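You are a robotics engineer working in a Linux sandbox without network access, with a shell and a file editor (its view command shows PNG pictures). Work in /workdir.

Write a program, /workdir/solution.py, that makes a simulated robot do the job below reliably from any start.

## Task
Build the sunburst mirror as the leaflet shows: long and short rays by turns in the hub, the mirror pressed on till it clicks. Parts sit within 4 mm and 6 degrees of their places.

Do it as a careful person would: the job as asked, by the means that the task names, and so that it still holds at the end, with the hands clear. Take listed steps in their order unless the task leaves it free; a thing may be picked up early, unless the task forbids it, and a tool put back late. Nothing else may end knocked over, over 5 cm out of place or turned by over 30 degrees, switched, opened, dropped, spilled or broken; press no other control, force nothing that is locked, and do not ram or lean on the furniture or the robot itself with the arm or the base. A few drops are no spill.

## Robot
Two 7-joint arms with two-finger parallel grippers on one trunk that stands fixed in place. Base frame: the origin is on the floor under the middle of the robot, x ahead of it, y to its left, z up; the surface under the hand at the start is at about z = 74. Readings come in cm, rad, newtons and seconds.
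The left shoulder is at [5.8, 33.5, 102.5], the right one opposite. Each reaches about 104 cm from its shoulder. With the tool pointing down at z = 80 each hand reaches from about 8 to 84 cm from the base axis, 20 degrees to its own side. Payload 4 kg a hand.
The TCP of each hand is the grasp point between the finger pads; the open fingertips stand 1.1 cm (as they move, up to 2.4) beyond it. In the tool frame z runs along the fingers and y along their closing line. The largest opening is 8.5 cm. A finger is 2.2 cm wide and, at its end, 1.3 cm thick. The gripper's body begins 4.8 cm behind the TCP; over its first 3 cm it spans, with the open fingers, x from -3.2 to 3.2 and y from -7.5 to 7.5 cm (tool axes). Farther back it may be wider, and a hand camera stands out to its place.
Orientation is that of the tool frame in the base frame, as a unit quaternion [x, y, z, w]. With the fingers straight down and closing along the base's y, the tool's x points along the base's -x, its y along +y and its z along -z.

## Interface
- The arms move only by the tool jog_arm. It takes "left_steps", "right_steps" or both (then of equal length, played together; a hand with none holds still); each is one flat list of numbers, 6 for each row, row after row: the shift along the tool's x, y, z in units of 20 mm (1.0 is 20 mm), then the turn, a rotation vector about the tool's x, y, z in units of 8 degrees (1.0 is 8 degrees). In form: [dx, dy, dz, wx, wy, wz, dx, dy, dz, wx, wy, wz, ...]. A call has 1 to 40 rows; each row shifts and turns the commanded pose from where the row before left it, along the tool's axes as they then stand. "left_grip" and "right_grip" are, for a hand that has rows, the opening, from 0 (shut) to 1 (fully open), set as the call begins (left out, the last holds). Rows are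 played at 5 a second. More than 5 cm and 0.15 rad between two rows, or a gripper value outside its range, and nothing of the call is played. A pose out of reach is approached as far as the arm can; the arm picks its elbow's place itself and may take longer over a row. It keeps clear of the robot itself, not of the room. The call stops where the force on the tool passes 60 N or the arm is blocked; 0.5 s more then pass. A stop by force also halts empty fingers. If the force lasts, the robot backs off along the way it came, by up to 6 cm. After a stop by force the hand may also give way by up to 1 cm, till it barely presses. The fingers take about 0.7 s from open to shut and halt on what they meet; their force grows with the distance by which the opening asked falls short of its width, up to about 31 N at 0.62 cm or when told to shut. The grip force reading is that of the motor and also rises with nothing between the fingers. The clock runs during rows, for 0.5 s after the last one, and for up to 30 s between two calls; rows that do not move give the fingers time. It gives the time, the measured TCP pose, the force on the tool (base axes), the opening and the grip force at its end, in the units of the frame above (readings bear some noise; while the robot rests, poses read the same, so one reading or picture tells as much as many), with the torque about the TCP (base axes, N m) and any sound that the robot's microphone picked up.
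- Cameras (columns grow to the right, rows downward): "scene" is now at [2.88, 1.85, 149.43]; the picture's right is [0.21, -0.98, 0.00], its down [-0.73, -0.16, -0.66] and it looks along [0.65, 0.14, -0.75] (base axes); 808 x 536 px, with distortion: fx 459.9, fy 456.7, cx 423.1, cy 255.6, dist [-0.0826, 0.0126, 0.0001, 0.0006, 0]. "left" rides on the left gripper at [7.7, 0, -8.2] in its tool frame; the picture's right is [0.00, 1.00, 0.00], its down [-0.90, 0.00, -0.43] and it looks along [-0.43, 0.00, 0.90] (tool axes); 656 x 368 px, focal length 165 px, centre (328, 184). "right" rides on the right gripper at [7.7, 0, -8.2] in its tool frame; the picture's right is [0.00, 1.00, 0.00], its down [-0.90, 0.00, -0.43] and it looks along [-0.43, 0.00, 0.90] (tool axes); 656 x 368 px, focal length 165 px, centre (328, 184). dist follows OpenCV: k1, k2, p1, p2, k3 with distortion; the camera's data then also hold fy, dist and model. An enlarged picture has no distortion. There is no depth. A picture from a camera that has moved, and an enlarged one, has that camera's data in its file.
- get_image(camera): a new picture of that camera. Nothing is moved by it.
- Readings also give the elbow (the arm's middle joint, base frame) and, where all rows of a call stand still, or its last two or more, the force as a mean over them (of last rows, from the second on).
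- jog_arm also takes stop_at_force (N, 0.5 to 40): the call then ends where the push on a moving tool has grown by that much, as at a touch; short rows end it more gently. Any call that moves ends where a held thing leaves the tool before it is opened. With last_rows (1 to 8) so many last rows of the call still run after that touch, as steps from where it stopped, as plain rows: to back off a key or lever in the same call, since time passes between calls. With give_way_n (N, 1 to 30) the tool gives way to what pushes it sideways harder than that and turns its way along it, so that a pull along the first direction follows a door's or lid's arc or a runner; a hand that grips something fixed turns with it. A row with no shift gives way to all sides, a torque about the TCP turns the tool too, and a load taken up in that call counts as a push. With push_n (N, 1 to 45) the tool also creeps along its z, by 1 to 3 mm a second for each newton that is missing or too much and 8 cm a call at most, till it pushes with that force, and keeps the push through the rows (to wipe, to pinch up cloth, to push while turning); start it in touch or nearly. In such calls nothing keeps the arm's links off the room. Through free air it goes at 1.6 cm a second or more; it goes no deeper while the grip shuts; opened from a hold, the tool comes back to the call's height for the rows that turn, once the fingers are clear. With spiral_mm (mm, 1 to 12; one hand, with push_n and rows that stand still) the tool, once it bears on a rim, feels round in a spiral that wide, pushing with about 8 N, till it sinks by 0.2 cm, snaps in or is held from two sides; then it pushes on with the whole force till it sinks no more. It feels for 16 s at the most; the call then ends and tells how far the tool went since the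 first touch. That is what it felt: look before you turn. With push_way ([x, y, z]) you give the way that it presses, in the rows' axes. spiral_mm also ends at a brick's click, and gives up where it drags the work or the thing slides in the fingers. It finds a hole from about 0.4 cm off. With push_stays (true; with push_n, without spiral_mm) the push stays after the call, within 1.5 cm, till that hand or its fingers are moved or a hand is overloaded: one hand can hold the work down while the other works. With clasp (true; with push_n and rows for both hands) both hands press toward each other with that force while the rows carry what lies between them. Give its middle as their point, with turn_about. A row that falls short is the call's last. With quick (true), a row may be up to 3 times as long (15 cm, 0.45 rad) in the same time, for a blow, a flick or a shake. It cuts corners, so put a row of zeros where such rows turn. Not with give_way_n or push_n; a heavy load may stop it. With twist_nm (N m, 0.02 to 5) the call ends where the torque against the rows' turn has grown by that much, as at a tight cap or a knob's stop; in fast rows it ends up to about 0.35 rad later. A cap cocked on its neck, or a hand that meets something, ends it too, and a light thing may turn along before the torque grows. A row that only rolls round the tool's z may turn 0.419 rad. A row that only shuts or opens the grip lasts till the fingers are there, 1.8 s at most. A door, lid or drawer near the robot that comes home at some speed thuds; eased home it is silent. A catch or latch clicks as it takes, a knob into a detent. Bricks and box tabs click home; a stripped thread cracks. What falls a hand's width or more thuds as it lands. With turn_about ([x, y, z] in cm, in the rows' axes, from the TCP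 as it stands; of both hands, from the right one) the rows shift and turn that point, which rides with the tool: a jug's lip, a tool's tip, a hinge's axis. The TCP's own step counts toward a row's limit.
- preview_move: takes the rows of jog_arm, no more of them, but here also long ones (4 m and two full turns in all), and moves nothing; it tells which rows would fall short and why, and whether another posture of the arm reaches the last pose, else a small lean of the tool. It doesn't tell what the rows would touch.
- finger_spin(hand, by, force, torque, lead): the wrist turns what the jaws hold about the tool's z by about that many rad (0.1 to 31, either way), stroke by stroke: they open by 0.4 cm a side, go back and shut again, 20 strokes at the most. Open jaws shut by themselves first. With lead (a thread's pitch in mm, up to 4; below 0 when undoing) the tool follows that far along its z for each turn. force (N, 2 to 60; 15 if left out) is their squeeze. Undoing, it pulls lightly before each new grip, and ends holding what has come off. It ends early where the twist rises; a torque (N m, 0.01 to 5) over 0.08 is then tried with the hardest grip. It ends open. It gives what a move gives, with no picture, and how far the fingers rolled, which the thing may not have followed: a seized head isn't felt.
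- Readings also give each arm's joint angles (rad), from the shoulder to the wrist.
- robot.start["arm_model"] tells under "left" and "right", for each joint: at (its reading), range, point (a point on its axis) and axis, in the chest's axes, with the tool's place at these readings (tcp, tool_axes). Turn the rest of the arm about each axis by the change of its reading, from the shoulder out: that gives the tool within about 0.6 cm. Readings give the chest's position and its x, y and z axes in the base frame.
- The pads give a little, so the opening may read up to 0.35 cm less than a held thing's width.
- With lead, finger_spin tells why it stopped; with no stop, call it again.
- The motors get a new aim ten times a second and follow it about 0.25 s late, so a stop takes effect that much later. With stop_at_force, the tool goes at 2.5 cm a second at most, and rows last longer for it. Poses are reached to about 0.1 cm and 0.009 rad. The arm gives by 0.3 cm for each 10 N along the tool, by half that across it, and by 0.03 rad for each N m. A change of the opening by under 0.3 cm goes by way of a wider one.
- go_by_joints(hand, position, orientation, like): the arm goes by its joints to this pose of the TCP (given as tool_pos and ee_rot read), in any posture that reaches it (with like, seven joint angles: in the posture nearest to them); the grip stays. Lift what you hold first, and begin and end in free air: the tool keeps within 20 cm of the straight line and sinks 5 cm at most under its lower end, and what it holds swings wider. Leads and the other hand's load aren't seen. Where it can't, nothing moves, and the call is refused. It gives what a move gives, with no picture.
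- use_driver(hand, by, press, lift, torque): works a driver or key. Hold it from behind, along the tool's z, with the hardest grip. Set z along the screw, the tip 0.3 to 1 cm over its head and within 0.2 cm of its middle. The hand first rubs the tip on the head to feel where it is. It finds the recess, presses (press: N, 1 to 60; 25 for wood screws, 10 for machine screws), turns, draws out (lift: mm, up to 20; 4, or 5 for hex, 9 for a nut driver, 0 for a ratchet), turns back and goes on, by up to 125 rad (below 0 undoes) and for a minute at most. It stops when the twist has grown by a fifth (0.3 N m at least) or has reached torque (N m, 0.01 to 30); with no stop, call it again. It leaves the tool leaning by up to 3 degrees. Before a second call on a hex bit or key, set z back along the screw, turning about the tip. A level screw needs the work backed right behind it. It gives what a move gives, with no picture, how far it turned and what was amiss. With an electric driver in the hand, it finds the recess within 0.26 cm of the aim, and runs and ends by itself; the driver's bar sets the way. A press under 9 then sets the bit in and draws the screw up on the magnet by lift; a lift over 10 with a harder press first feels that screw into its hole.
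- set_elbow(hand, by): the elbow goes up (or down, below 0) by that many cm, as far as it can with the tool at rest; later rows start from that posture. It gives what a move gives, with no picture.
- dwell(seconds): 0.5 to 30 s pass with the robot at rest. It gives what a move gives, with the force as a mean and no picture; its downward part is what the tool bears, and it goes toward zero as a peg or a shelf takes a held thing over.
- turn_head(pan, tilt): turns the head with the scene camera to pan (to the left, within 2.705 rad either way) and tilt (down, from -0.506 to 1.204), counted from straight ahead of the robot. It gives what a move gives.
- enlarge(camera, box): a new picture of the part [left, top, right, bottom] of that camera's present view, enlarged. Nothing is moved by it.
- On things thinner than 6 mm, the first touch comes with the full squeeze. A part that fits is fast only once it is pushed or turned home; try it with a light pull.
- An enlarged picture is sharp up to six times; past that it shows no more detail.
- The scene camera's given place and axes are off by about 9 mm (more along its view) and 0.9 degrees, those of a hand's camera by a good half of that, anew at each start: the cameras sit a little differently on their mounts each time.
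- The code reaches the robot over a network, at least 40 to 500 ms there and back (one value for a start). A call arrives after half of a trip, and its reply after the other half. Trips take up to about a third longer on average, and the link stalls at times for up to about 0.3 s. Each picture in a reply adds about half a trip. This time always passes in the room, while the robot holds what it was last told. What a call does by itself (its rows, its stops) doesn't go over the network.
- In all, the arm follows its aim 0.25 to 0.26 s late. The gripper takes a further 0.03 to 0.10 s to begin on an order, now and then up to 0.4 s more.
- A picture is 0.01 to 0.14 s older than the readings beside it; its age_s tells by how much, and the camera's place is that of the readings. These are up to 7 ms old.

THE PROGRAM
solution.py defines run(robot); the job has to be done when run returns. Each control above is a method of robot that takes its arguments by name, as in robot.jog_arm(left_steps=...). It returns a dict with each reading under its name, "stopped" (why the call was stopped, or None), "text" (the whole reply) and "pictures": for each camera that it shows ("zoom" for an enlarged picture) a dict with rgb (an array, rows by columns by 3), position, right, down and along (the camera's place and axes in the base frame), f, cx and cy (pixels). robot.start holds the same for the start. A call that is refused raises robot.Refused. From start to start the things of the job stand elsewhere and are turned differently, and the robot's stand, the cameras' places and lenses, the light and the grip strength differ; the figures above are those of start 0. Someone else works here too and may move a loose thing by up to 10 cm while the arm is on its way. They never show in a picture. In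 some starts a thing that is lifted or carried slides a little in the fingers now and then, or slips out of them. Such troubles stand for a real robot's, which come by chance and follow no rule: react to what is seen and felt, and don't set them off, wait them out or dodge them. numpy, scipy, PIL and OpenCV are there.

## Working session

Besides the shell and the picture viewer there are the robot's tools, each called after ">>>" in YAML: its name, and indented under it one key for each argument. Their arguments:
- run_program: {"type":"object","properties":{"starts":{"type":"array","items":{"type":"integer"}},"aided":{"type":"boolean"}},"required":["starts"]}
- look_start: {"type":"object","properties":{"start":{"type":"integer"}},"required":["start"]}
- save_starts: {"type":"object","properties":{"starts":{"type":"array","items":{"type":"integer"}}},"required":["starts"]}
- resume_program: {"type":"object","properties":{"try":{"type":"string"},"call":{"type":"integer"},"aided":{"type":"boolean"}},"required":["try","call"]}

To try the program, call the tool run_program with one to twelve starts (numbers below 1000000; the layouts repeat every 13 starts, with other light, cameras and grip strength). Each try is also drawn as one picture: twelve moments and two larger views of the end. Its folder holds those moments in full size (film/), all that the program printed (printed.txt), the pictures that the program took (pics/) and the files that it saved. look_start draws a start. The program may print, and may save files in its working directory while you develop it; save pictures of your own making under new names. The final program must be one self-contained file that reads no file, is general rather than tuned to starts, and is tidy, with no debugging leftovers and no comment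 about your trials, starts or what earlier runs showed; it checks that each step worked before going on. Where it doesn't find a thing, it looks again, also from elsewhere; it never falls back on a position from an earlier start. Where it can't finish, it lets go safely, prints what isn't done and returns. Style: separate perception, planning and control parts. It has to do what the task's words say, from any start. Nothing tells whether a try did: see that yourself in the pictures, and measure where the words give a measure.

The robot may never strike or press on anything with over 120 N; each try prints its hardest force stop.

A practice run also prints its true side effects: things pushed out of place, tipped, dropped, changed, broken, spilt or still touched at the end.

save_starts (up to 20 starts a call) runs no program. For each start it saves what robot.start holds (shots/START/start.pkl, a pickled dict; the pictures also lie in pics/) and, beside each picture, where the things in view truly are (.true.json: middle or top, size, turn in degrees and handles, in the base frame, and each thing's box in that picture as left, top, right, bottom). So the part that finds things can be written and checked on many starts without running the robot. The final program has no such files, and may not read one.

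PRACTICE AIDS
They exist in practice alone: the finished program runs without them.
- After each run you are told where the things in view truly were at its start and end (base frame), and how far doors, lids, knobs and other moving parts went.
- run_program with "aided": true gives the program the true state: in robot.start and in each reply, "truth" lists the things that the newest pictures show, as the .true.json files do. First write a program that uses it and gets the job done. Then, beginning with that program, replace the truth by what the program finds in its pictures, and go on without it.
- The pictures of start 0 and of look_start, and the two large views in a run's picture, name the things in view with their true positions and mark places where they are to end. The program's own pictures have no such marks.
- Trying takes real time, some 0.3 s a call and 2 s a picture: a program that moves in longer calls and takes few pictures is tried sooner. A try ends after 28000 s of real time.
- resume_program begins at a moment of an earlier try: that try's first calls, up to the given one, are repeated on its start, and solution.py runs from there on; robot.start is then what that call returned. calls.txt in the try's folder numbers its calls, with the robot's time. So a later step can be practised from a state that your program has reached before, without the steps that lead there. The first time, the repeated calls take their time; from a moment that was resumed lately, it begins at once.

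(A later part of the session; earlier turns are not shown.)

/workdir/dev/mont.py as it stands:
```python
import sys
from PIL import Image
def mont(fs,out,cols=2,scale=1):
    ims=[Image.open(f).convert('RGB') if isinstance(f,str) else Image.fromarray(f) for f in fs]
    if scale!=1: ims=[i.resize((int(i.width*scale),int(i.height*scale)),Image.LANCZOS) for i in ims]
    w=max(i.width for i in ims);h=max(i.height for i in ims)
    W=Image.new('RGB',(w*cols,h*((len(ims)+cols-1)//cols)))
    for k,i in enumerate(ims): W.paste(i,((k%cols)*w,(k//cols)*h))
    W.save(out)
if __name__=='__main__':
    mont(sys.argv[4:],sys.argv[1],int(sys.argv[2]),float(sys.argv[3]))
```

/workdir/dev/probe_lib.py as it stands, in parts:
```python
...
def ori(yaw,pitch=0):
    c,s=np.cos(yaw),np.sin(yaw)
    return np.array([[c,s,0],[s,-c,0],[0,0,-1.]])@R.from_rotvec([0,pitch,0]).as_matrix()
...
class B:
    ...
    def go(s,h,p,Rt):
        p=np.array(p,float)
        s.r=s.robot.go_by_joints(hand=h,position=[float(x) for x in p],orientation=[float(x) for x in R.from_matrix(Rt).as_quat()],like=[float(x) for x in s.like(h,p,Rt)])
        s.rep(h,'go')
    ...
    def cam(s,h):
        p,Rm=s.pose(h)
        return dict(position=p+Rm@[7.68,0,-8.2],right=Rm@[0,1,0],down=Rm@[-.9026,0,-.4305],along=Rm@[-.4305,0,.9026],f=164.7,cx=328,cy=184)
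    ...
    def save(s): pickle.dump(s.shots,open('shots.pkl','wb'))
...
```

```bash
cd /workdir/runs/005_start3; cat > /tmp/a.py <<'E'
import pickle,sys
sys.path.insert(0,'/workdir/dev')
from mont import mont
S=pickle.load(open('shots.pkl','rb'))
for i,s in enumerate(S):
    print(i,s['tag'],s['r']['time_s'],s['pic']['f'],[(t['centre'],t['yaw']) for t in s['truth'] if t['name']=='sunburst hub'])
mont([s['pic']['rgb'] for s in S[12:24]],'/tmp/m0.png',3,0.9)
mont([s['pic']['rgb'] for s in S[:9]],'/tmp/m1.png',3,0.7)
E
python3 /tmp/a.py
```

```text
0 hub 18.8 363.0 [([66.9, 11.9, 75.9], -127.0)]
1 hub 22.9 360.9 [([66.9, 11.9, 75.9], -127.0)]
2 hub 26.9 360.9 [([66.9, 11.9, 75.9], -127.0)]
3 hub 30.8 358.7 [([66.9, 11.9, 75.9], -127.0)]
4 hub 35.3 409.6 [([66.9, 11.9, 75.9], -127.0)]
5 hub 40.5 393.7 [([66.9, 11.9, 75.9], -127.0)]
6 hub 43.1 588.6 [([66.9, 11.9, 75.9], -127.0)]
7 hub 48.2 358.7 [([66.9, 11.9, 75.9], -127.0)]
8 hub 50.1 358.7 [([66.9, 11.9, 75.9], -127.0)]
9 hub 52.0 358.7 [([66.9, 11.9, 75.9], -127.0)]
10 hub 53.9 358.7 [([66.9, 11.9, 75.9], -127.0)]
11 hub 55.8 358.7 [([66.9, 11.9, 75.9], -127.0)]
12 long 58.9 365.2 [([66.9, 11.9, 75.9], -127.0)]
13 long 67.3 327.7 [([66.9, 11.9, 75.9], -127.0)]
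14 long 73.6 325.9 [([66.9, 11.9, 75.9], -127.0)]
15 long 80.7 398.9 [([66.9, 11.9, 75.9], -127.0)]
16 long 85.4 360.9 [([66.9, 11.9, 75.9], -127.0)]
17 long 87.7 415.2 [([66.9, 11.9, 75.9], -127.0)]
18 short 95.7 477.4 [([66.9, 11.9, 75.9], -127.0)]
19 short 99.8 426.9 [([66.9, 11.9, 75.9], -127.0)]
20 short 106.1 455.8 [([66.9, 11.9, 75.9], -127.0)]
21 short 112.1 561.3 [([66.9, 11.9, 75.9], -127.0)]
22 short 115.7 473.6 [([66.9, 11.9, 75.9], -127.0)]
23 short 117.9 541.3 [([66.9, 11.9, 75.9], -127.0)]
```

View /tmp/m0.png

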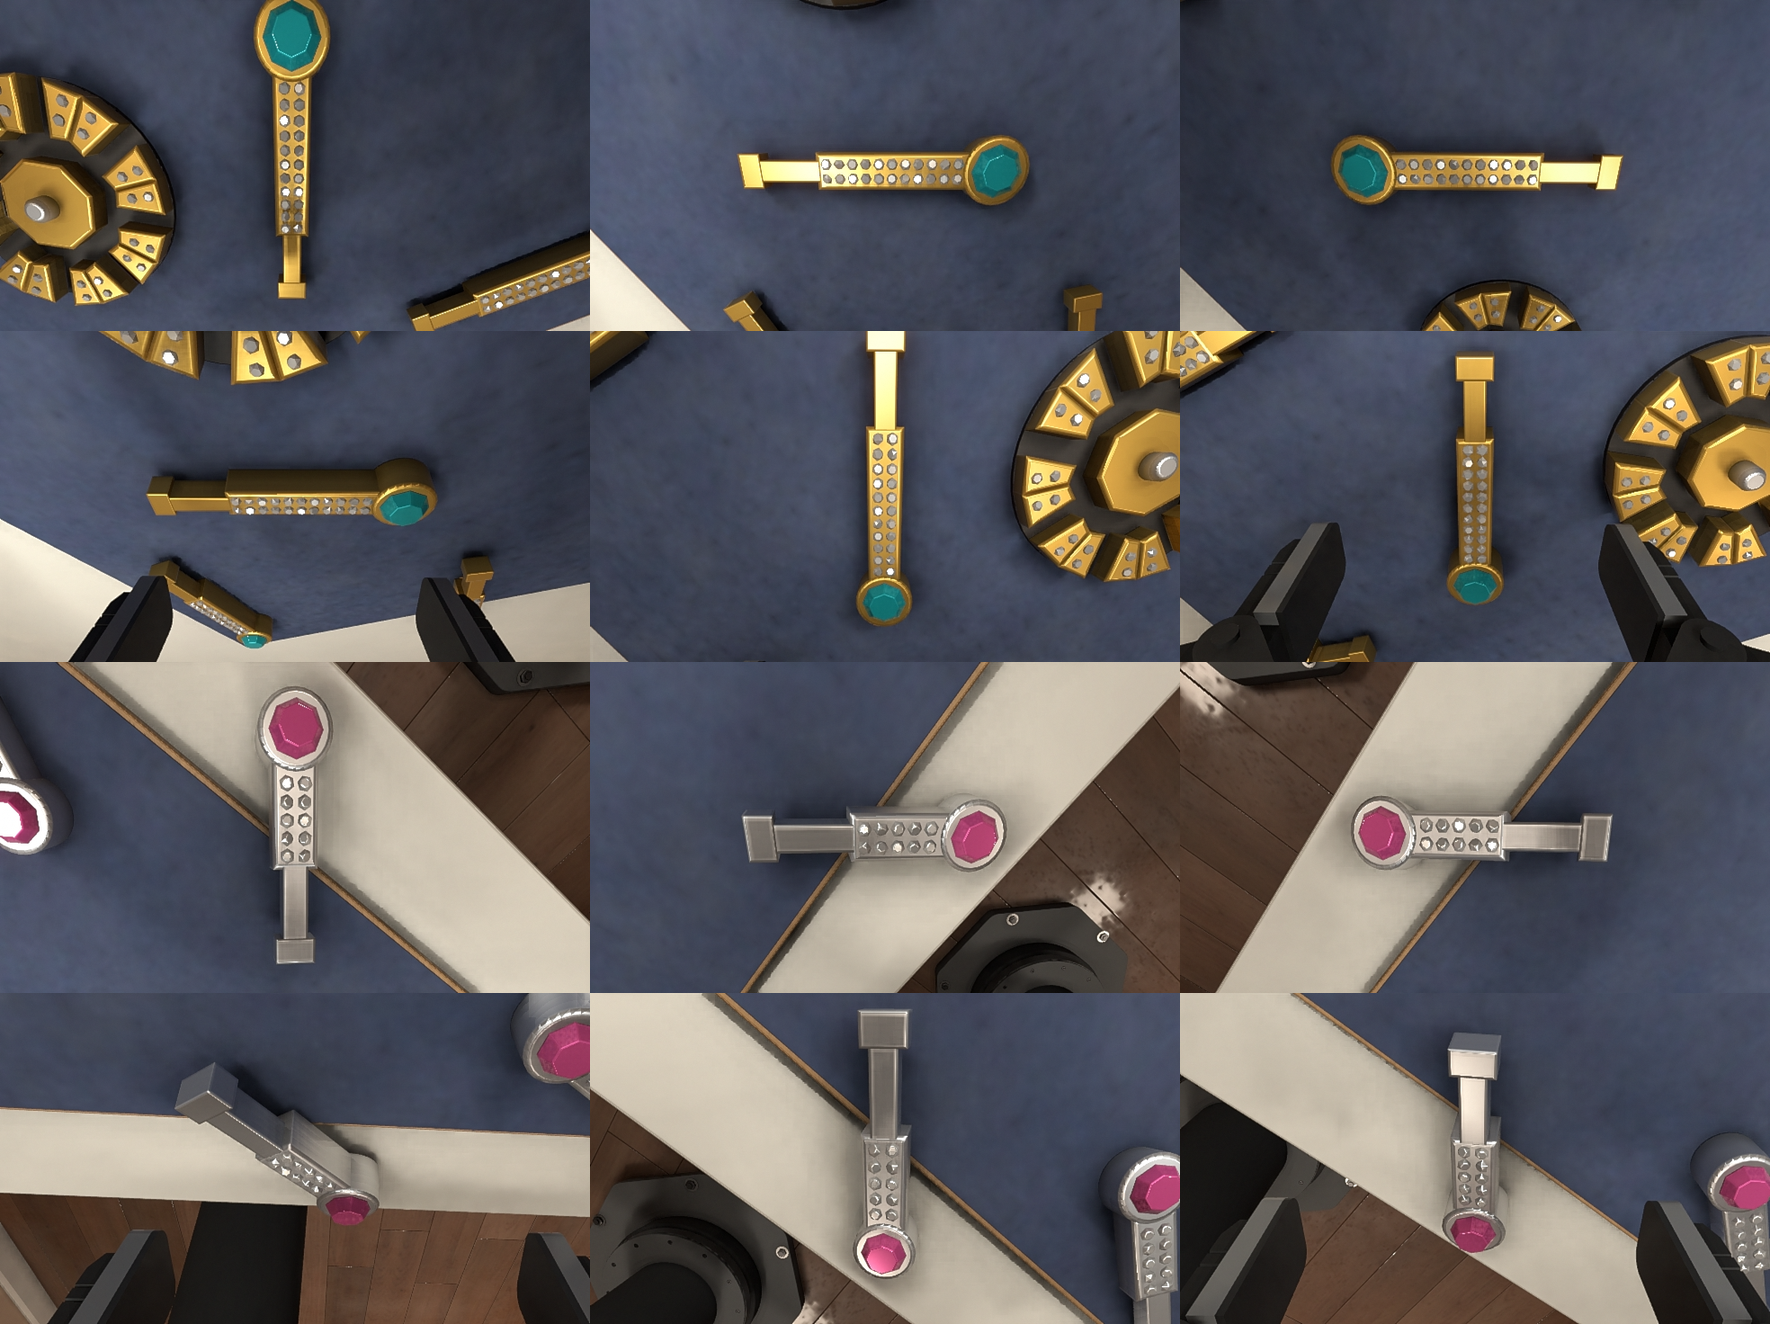

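```bash
cd /workdir; cat > dev/util.py <<'E'
import numpy as np, json, cv2, pickle, glob
from PIL import Image
def loadpic(f):
    p=json.load(open(f[:-4]+'.json')); p={k:(np.array(v) if isinstance(v,list) else v) for k,v in p.items()}
    p['rgb']=np.array(Image.open(f).convert('RGB')); return p
def proj(p,X):
    q=np.asarray(X)-p['position']; z=q@p['along']
    return np.stack([p['cx']+p['f']*(q@p['right'])/z,p['cy']+p['f']*(q@p['down'])/z],-1)
def ortho(p,c,yaw,w,h,s=100):
    xs=(np.arange(int(w*s))-w*s/2+.5)/s; ys=-(np.arange(int(h*s))-h*s/2+.5)/s
    X,Y=np.meshgrid(xs,ys); ca,sa=np.cos(yaw),np.sin(yaw)
    P=np.stack([c[0]+ca*X-sa*Y,c[1]+sa*X+ca*Y,np.full_like(X,c[2])],-1)
    uv=proj(p,P).astype(np.float32)-0.5
    return cv2.remap(p['rgb'],uv[...,0],uv[...,1],cv2.INTER_CUBIC)
def grid(im,s=100):
    im=im.copy();h,w=im.shape[:2]
    for k in range(-10,11):
        for j in range(-10,11):
            cv2.drawMarker(im,(w//2+k*s,h//2+j*s),(255,0,0) if k or j else (0,255,0),cv2.MARKER_CROSS,8,1)
    return im
E
cat > /tmp/a.py <<'E'
import sys; sys.path.insert(0,'/workdir/dev')
from util import *; from mont import mont
p=loadpic('runs/004_start3/pics/008_zoom.png')
S=pickle.load(open('runs/005_start3/shots.pkl','rb'))
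a=grid(ortho(p,[61.6,6.9,76.0],np.radians(6),11,11))
b=grid(ortho(S[13]['pic'],[70.3,21.5,76.1],np.radians(152),13,4))
c=grid(ortho(S[15]['pic'],[70.3,21.5,76.1],np.radians(152),13,6))
Image.fromarray(a).save('/tmp/m0.png'); Image.fromarray(np.vstack([b,c])).save('/tmp/m1.png')
E
python3 /tmp/a.py
```

```text
(no output)
```

View /tmp/m0.png

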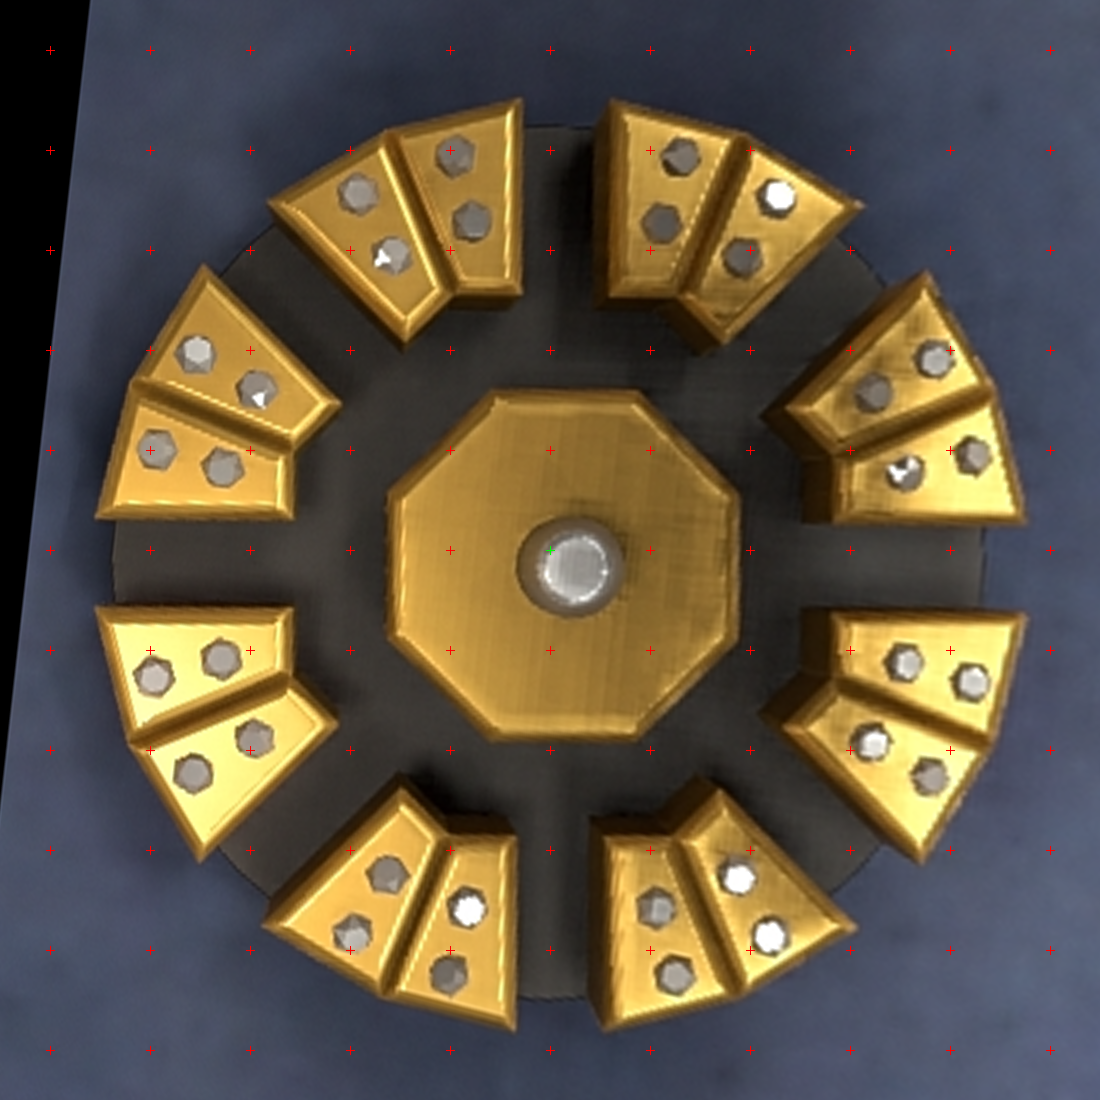

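View /tmp/m1.png

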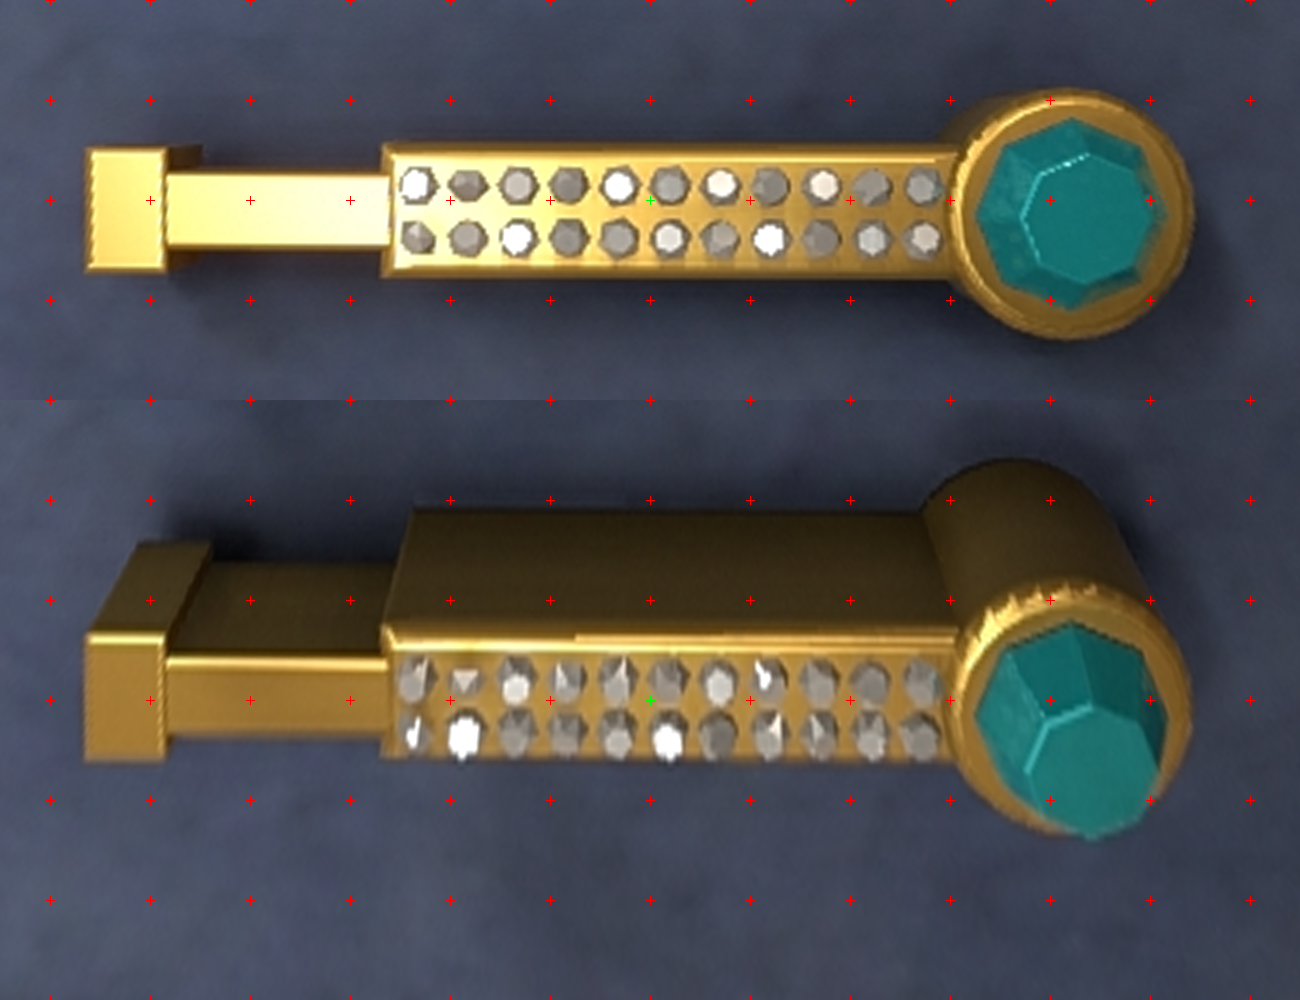

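```bash
cd /workdir; cat > dev/shapefit.py <<'E'
import sys; sys.path.insert(0,'/workdir/dev')
from util import *; from mont import mont
from scipy.spatial.transform import Rotation as R
from scipy.optimize import least_squares
from scipy import ndimage as ndi
np.set_printoptions(precision=3,suppress=True,linewidth=200)
def inset(poly,c):
    e=np.roll(poly,-1,0)-poly; n=np.stack([e[:,1],-e[:,0]],1); n/=np.linalg.norm(n,axis=1)[:,None]
    if np.sum(poly[:,0]*np.roll(poly[:,1],-1)-poly[:,1]*np.roll(poly[:,0],-1))<0: n=-n
    m=np.roll(n,1,0); return poly-c*(n+m)/(1+(n*m).sum(1))[:,None]
def ring(p,z): return np.c_[p,np.full(len(p),z)]
def prism(poly,z0,z1,c=0.1):
    poly=np.array(poly,float); return np.vstack([ring(poly,z0),ring(poly,z1-c),ring(inset(poly,c),z1)])
def ngon(r,n,x=0,y=0,a0=0):
    a=a0+np.arange(n)*2*np.pi/n; return np.c_[x+r*np.cos(a),y+r*np.sin(a)]
def frus(r0,r1,z0,z1,n,x=0,y=0,a0=0): return np.vstack([ring(ngon(r0,n,x,y,a0),z0),ring(ngon(r1,n,x,y,a0),z1)])
def rect(x0,x1,w): return [[x0,-w],[x1,-w],[x1,w],[x0,w]]
def Rz(a): return R.from_rotvec([0,0,a]).as_matrix()
HUB=dict(sw=.46,ri=2.78,ro=4.78,rm=4.8,ap=1.8,z0=.3,z1=1.3,zo=1.3,s1x=3.52,s1y=1.0,s2x=4.2,s2y=1.2,sr=.2,sz=.12,pr=.5,pz=2.2,ch=.1)
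def hub(p):
    t=np.tan(np.pi/8); body=[];det=[]
    half=np.array([[p['ri'],p['sw']],[p['ro'],p['sw']],[p['rm']*np.cos(np.pi/8),p['rm']*np.sin(np.pi/8)],[p['ri'],p['ri']*t]])
    for k in range(8):
        for s in (1,-1):
            body.append(prism(half*[1,s],p['z0'],p['z1'],.12)@Rz(k*np.pi/4).T)
            for a in '12': det.append(frus(p['sr'],.11,p['z1'],p['z1']+p['sz'],12,p[f's{a}x'],s*p[f's{a}y'])@Rz(k*np.pi/4).T)
    body.append(prism(ngon(p['ap']/np.cos(np.pi/8),8,a0=np.pi/8),p['z0'],p['zo'],.12))
    det.append(prism(ngon(p['pr'],24),p['zo'],p['pz'],.15))
    return body,det
def rayp(L,rh): return dict(L=L,x1=.8,x2=3.05,fw=.64,nw=.4,bw=.7,rh=rh,zt0=.3,zt1=1.3,zb=1.4,zh=1.55,g0=rh*.77,g1=rh*.5,zg=1.97,sx=3.38,sd=.52,sy=.27,sr=.19,sz=.12,n=11 if L>10 else 5)
def ray(p):
    hx=p['L']-p['rh']
    body=[prism(rect(0,p['x1'],p['fw']),p['zt0'],p['zt1'],.05),prism(rect(p['x1']-.1,p['x2']+.1,p['nw']),p['zt0'],p['zt1'],.05),prism(rect(p['x2'],hx,p['bw']),0,p['zb'],.12),prism(ngon(p['rh'],32,hx),0,p['zh'],.15)]
    det=[frus(p['g0'],p['g1'],p['zh'],p['zg'],8,hx)]
    for i in range(int(p['n'])):
        for s in (1,-1): det.append(frus(p['sr'],.1,p['zb'],p['zb']+p['sz'],12,p['sx']+i*p['sd'],s*p['sy']))
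    return body,det
def feat(rgb):
    f=cv2.GaussianBlur(rgb.astype(np.float32),(0,0),.6); l=np.log(f+12)
    return np.dstack([l[...,0]-l[...,2],l[...,1]-(l[...,0]+l[...,2])/2,.3*l.mean(2)])
def corr(p,mount):
    Rc=np.c_[p['right'],p['down'],p['along']]; q=dict(p)
    q['position']=p['position']+Rc@mount[:3]; Rn=Rc@R.from_rotvec(mount[3:]).as_matrix()
    q['right'],q['down'],q['along']=Rn.T; return q
def outline(shape,Rm,t,cam,sp=4):
    body,det=shape; H,W=cam['rgb'].shape[:2]; mask=np.zeros((H,W),np.uint8)
    I=[];off=0
    for k,V in enumerate(body+det):
        uv=proj(cam,V@Rm.T+t); h=cv2.convexHull(uv.astype(np.float32),returnPoints=False)[:,0]
        if k<len(body): cv2.fillConvexPoly(mask,np.round((uv[h]-.5)*16).astype(np.int32),1,shift=4)
        a,b=h,np.roll(h,-1); e=uv[b]-uv[a]; L=np.linalg.norm(e,axis=1); c=np.r_[0,np.cumsum(L)]
        n=max(6,int(c[-1]/sp)); s=(np.arange(n)+.5)*c[-1]/n; j=np.searchsorted(c,s)-1; w=(s-c[j])/L[j]
        nn=np.c_[e[j,1],-e[j,0]]/L[j,None]
        I.append(np.c_[a[j]+off,b[j]+off,w,nn,np.full(n,k<len(body))]); off+=len(V)
    I=np.vstack(I); V=np.vstack(body+det); a,b=I[:,0].astype(int),I[:,1].astype(int); w=I[:,2:3]; nn=I[:,3:5]
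    uv=proj(cam,(V[a]*(1-w)+V[b]*w)@Rm.T+t); o=np.floor(uv+3*nn).astype(int)
    ok=(uv[:,0]>6)&(uv[:,0]<W-6)&(uv[:,1]>6)&(uv[:,1]<H-6)
    ok[ok]&=(mask[o[ok,1],o[ok,0]]==0)|(I[ok,5]==0)
    return a[ok],b[ok],w[ok],nn[ok],uv[ok]
def search(F,uv,nn,rng):
    s=np.arange(-rng-1.5,rng+1.6,.5); P=(uv[:,None]+nn[:,None]*s[None,:,None]-.5).astype(np.float32)
    v=cv2.remap(F,P[...,0],P[...,1],cv2.INTER_LINEAR,borderMode=cv2.BORDER_REPLICATE)
    g=np.linalg.norm(v[:,4:]-v[:,:-4],axis=2); s=s[2:-2]
    j=np.argmax((g*np.exp(-.5*(s/rng)**2))[:,1:-1],1)+1; i=np.arange(len(j))
    den=g[i,j-1]-2*g[i,j]+g[i,j+1]; d=np.where(den<0,(g[i,j-1]-g[i,j+1])/(2*np.minimum(den,-1e-6)),0).clip(-1,1)
    return s[j]+.5*d,g[i,j]
if __name__=='__main__':
    S=pickle.load(open('runs/005_start3/shots.pkl','rb'))
    P4=[loadpic(f) for f in sorted(glob.glob('runs/004_start3/pics/*zoom.png'))]
    shapes={'hub':(hub,dict(HUB)),'long':(ray,rayp(11.4,1.3)),'short':(ray,rayp(8.0,1.1))}
    def rp(c,yaw,L,pitch=0):
        Rm=Rz(np.radians(yaw))@R.from_rotvec([0,np.radians(pitch),0]).as_matrix(); return [Rm,np.array(c)-Rm@[L/2,0,1.0]]
    objs=[('hub',[Rz(np.radians(-129)),np.array([61.6,6.9,74.8])],P4[:9],3),
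          ('hub',[Rz(np.radians(-127)),np.array([66.9,11.9,74.8])],[S[i]['pic'] for i in (0,1,2,3,4,5,6,7,12,16,17)],3),
          ('long',rp([70.3,21.5,75.8],152,11.4),[s['pic'] for s in S[12:18]],3),
          ('short',rp([54,-10.4,75.7],-141,8,13),[s['pic'] for s in S[18:24]],6)]
    free={'hub':[k for k in HUB if k not in('ch',)],'long':[k for k in rayp(1,1) if k!='n'],'short':[k for k in rayp(1,1) if k!='n']}
    mount=np.zeros(6)
    for o in objs:
        for p in o[2]: p['F']=feat(p['rgb'])
    for it,rng in enumerate([10,8,6,5,4,3,3,2.5,2,2,2]):
        C=[]
        for oi,(k,(Rm,t),pics,nd) in enumerate(objs):
            sh=shapes[k][0](shapes[k][1])
            for p in pics:
                a,b,w,nn,uv=outline(sh,Rm,t,corr(p,mount))
                if len(a)==0: continue
                d,g=search(p['F'],uv,nn,rng); C.append((oi,p,a,b,w,nn,uv+nn*d[:,None],np.minimum(g/.3,1)))
        keys=[(k,f) for k in free for f in free[k]] if it>=3 else []
        def unpack(x):
            m=mount+x[:6]; ps=[]
            for oi,o in enumerate(objs):
                d=x[6+6*oi:12+6*oi].copy()
                if o[3]==3: d[2:5]=0
                ps.append([R.from_rotvec(d[3:]).as_matrix()@o[1][0],o[1][1]+d[:3]])
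            sp={k:dict(v[1]) for k,v in shapes.items()}
            for (k,f),v in zip(keys,x[30:]): sp[k][f]+=v
            return m,ps,sp
        def res(x,split=False):
            m,ps,sp=unpack(x); Vs={k:np.vstack(sum(shapes[k][0](sp[k]),[])) for k in sp}; out=[]
            for oi,p,a,b,w,nn,tg,g in C:
                V=Vs[objs[oi][0]]; uv=proj(corr(p,m),(V[a]*(1-w)+V[b]*w)@ps[oi][0].T+ps[oi][1]); out.append(((uv-tg)*nn).sum(1)*g)
            if split: return out
            return np.concatenate(out+[x*3])
        r=least_squares(res,np.zeros(30+len(keys)),loss='cauchy',f_scale=rng/4,max_nfev=5)
        rs=res(r.x,True)
        mount,ps,sp=unpack(r.x)
        for o,q in zip(objs,ps): o[1][:]=q
        for k in sp: shapes[k][1].update(sp[k])
        print(it,mount,np.median(np.abs(r.fun)))
    print([round(float(np.median(np.abs(x))),2) for x in rs])
    for o in objs: print(o[0],o[1][1],R.from_matrix(o[1][0]).as_euler('ZYX',degrees=True))
    for k in shapes: print(k,{a:round(float(b),3) for a,b in shapes[k][1].items()})
    ims=[]
    for i in (1,7,13,21,23,26,28,29):
        oi,p,a,b,w,nn,tg,g=C[i]; k,(Rm,t)=objs[oi][:2]; uv=outline(shapes[k][0](shapes[k][1]),Rm,t,corr(p,mount),2)[4]
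        c=uv.mean(0); im=cv2.resize(p['rgb'],None,fx=2,fy=2,interpolation=cv2.INTER_CUBIC)
        for u,v in uv: im[int(v*2),int(u*2)]=(0,255,0)
        x0=int(np.clip(c[0]*2-330,0,1312-660)); ims.append(im[:,x0:x0+660])
    mont(ims[:4],'/tmp/m0.png',2); mont(ims[4:],'/tmp/m1.png',2)
E
time python3 dev/shapefit.py
```

```text
0 [ 0.08  -0.145 -0.349 -0.007 -0.002 -0.005] 1.4583657039262024
1 [ 0.092 -0.181 -0.425 -0.009 -0.002 -0.005] 0.9966559241659291
2 [ 0.097 -0.182 -0.431 -0.009 -0.002 -0.005] 0.912431598073036
3 [ 0.1   -0.116 -0.577 -0.01  -0.002 -0.005] 0.5232703781028157
4 [ 0.101 -0.101 -0.61  -0.01  -0.002 -0.005] 0.44992489685933656
5 [ 0.1   -0.099 -0.613 -0.01  -0.002 -0.005] 0.42581592316251926
6 [ 0.1   -0.099 -0.614 -0.01  -0.002 -0.005] 0.42219879733574706
7 [ 0.1   -0.098 -0.615 -0.01  -0.002 -0.006] 0.41392469908897955
8 [ 0.1   -0.098 -0.616 -0.01  -0.002 -0.006] 0.4083360353774086
9 [ 0.1   -0.098 -0.617 -0.01  -0.002 -0.006] 0.4093807009320936
10 [ 0.1   -0.098 -0.617 -0.01  -0.002 -0.006] 0.4101968795016502
[0.31, 0.5, 0.36, 0.39, 0.43, 0.46, 0.41, 0.36, 0.48, 0.44, 0.46, 0.45, 0.65, 0.51, 0.49, 0.4, 0.41, 0.5, 0.38, 0.46, 0.42, 0.34, 0.43, 0.44, 0.44, 0.53, 0.24, 0.22, 0.32, 0.22, 0.19, 0.32]
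hub [61.603  6.799 74.8  ] [-129.156    0.       0.   ]
hub [66.848 11.79  74.8  ] [-127.242    0.       0.   ]
long [75.405 18.728 74.8  ] [152.126   0.      0.   ]
short [57.314 -7.895 75.105] [-140.664    7.87     6.188]
hub {'sw': 0.456, 'ri': 2.765, 'ro': 4.763, 'rm': 4.796, 'ap': 1.799, 'z0': 0.416, 'z1': 1.562, 'zo': 1.572, 's1x': 3.468, 's1y': 0.962, 's2x': 4.147, 's2y': 1.147, 'sr': 0.172, 'sz': 0.123, 'pr': 0.46, 'pz': 2.246, 'ch': 0.1}
long {'L': 11.477, 'x1': 0.844, 'x2': 3.05, 'fw': 0.662, 'nw': 0.428, 'bw': 0.697, 'rh': 1.3, 'zt0': 0.459, 'zt1': 1.45, 'zb': 1.467, 'zh': 1.545, 'g0': 0.964, 'g1': 0.589, 'zg': 1.983, 'sx': 3.451, 'sd': 0.522, 'sy': 0.275, 'sr': 0.185, 'sz': 0.153, 'n': 11.0}
short {'L': 7.941, 'x1': 0.865, 'x2': 3.003, 'fw': 0.624, 'nw': 0.373, 'bw': 0.547, 'rh': 0.972, 'zt0': 0.748, 'zt1': 1.734, 'zb': 1.536, 'zh': 1.647, 'g0': 0.774, 'g1': 0.562, 'zg': 2.052, 'sx': 3.505, 'sd': 0.525, 'sy': 0.258, 'sr': 0.168, 'sz': -0.022, 'n': 5.0}
real	1m41.746s
user	1m50.685s
sys	0m1.261s
```

View /tmp/m0.png

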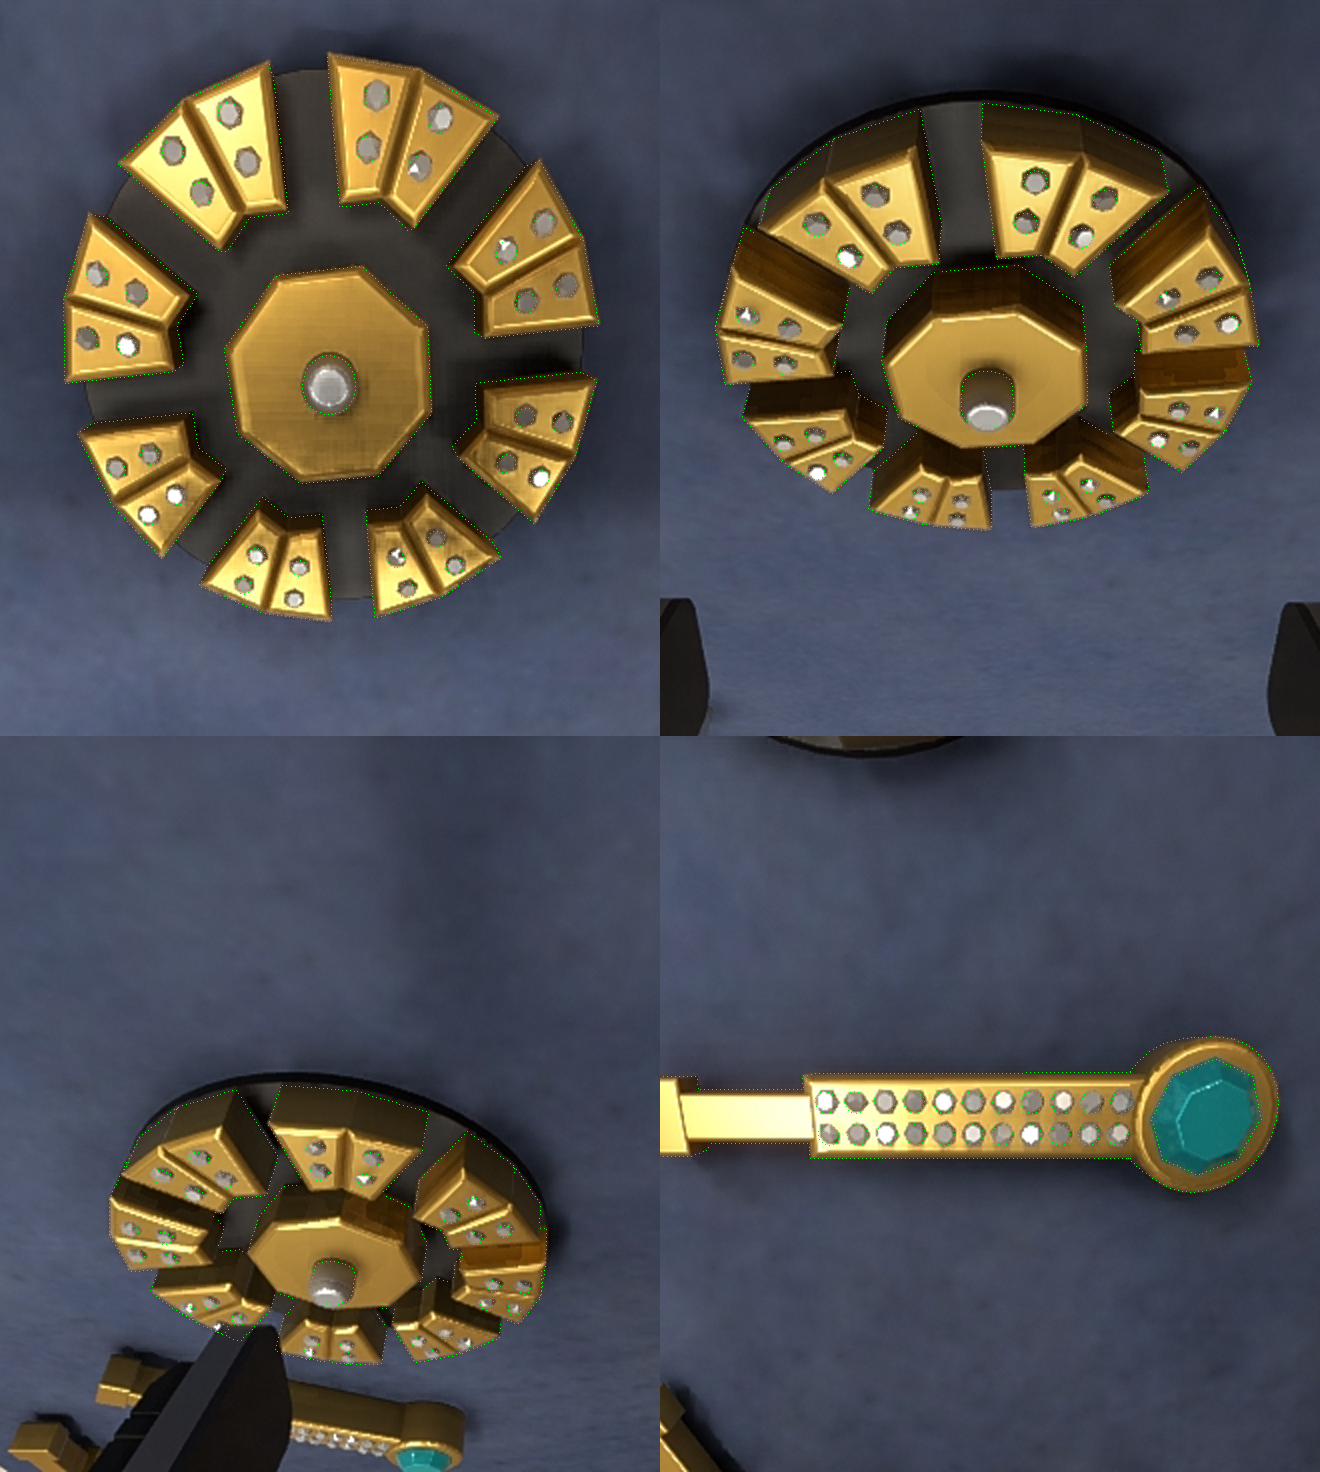

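```bash
cd /workdir; cat >> dev/util.py <<'E'
def backproj(p,uv,z):
    uv=np.array(uv,float).reshape(-1,1,2)
    K=np.array([[p['f'],0,p['cx']],[0,p.get('fy',p['f']),p['cy']],[0,0,1.]])
    n=cv2.undistortPoints(uv,K,np.array(p.get('dist',np.zeros(5)),float))[:,0]
    d=n[:,:1]*p['right']+n[:,1:]*p['down']+p['along']
    return p['position']+d*((z-p['position'][2])/d[:,2:])
E
cat > /tmp/a.py <<'E'
import sys; sys.path.insert(0,'/workdir/dev')
from util import *
np.set_printoptions(precision=1,suppress=True)
p=loadpic('shots/2/pics/000_scene.png'); print(backproj(p,[[84,333],[170,155],[665,262],[565,118],[340,184],[470,176],[186,170],[543,135]],74)); print(backproj(p,[[170,495],[215,380]],0))
p=loadpic('shots/12/pics/000_scene.png'); print(backproj(p,[[720,315],[628,150],[510,193]],74))
p=loadpic('shots/11/pics/000_scene.png'); print(backproj(p,[[67,282],[194,112],[746,342],[668,140],[331,170],[487,183],[213,130],[628,157]],74));print(backproj(p,[[170,460],[215,355]],0))
p=loadpic('shots/9/pics/000_scene.png'); print(backproj(p,[[370,203],[515,206],[361,177]],74))
E
python3 /tmp/a.py
cat dev/probe_lib.py - > solution.py <<'E'
def run(robot):
    b=B(robot); T=b.truth
    t0=time.time()
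    for h,s in (('left',1),('right',-1)):
        b.go(h,[33,s*55,102],ori(np.radians(s*150)))
    print(b.r['head pan, tilt'])
    r=robot.turn_head(pan=0.15,tilt=0.85); print(r.keys(), list(r.get('pictures',{})))
    z=robot.get_image(camera='scene'); pic=z['pictures']['scene']
    b.shots.append(dict(pic=pic,truth=z['truth'],tag='scene'))
    def px(X):
        q=np.array(X)-pic['position']; return np.array([pic['cx']+pic['f']*(q@pic['right'])/(q@pic['along']),pic['cy']+pic['f']*(q@pic['down'])/(q@pic['along'])])
    for y0,y1 in ((-45,15),(5,65)):
        uv=np.array([px([x,y,75]) for x in (47,100) for y in (y0,y1)])
        box=[int(v) for v in (*uv.min(0).clip(0),*np.minimum(uv.max(0),[808,536]))]
        z=robot.enlarge(camera='scene',box=box); print(box,z['pictures']['zoom']['f'])
        b.shots.append(dict(pic=z['pictures']['zoom'],truth=z['truth'],tag='zoom'))
    print([t for t in z['truth'] if 'ray' not in t['name']])
    b.save()
E
```

```text
[[ 51.7  74.2  74. ]
 [124.5  75.1  74. ]
 [ 53.8 -73.7  74. ]
 [128.1 -74.8  74. ]
 [ 97.9  12.6  74. ]
 [ 96.2 -29.1  74. ]
 [114.   66.1  74. ]
 [117.  -61.5  74. ]]
[[27.1 86.7  0. ]
 [69.7 78.1  0. ]]
[[ 50.7 -72.5  74. ]
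 [122.7 -76.   74. ]
 [ 96.9 -27.7  74. ]]
[[ 52.3  86.6  74. ]
 [123.7  87.7  74. ]
 [ 49.9 -60.6  74. ]
 [120.7 -64.3  74. ]
 [ 96.3  34.4  74. ]
 [ 94.3  -8.4  74. ]
 [113.6  76.5  74. ]
 [110.2 -49.5  74. ]]
[[33.6 87.8  0. ]
 [73.1 87.1  0. ]]
[[ 88.8  20.7  74. ]
 [ 89.8 -21.8  74. ]
 [101.2  25.4  74. ]]
```

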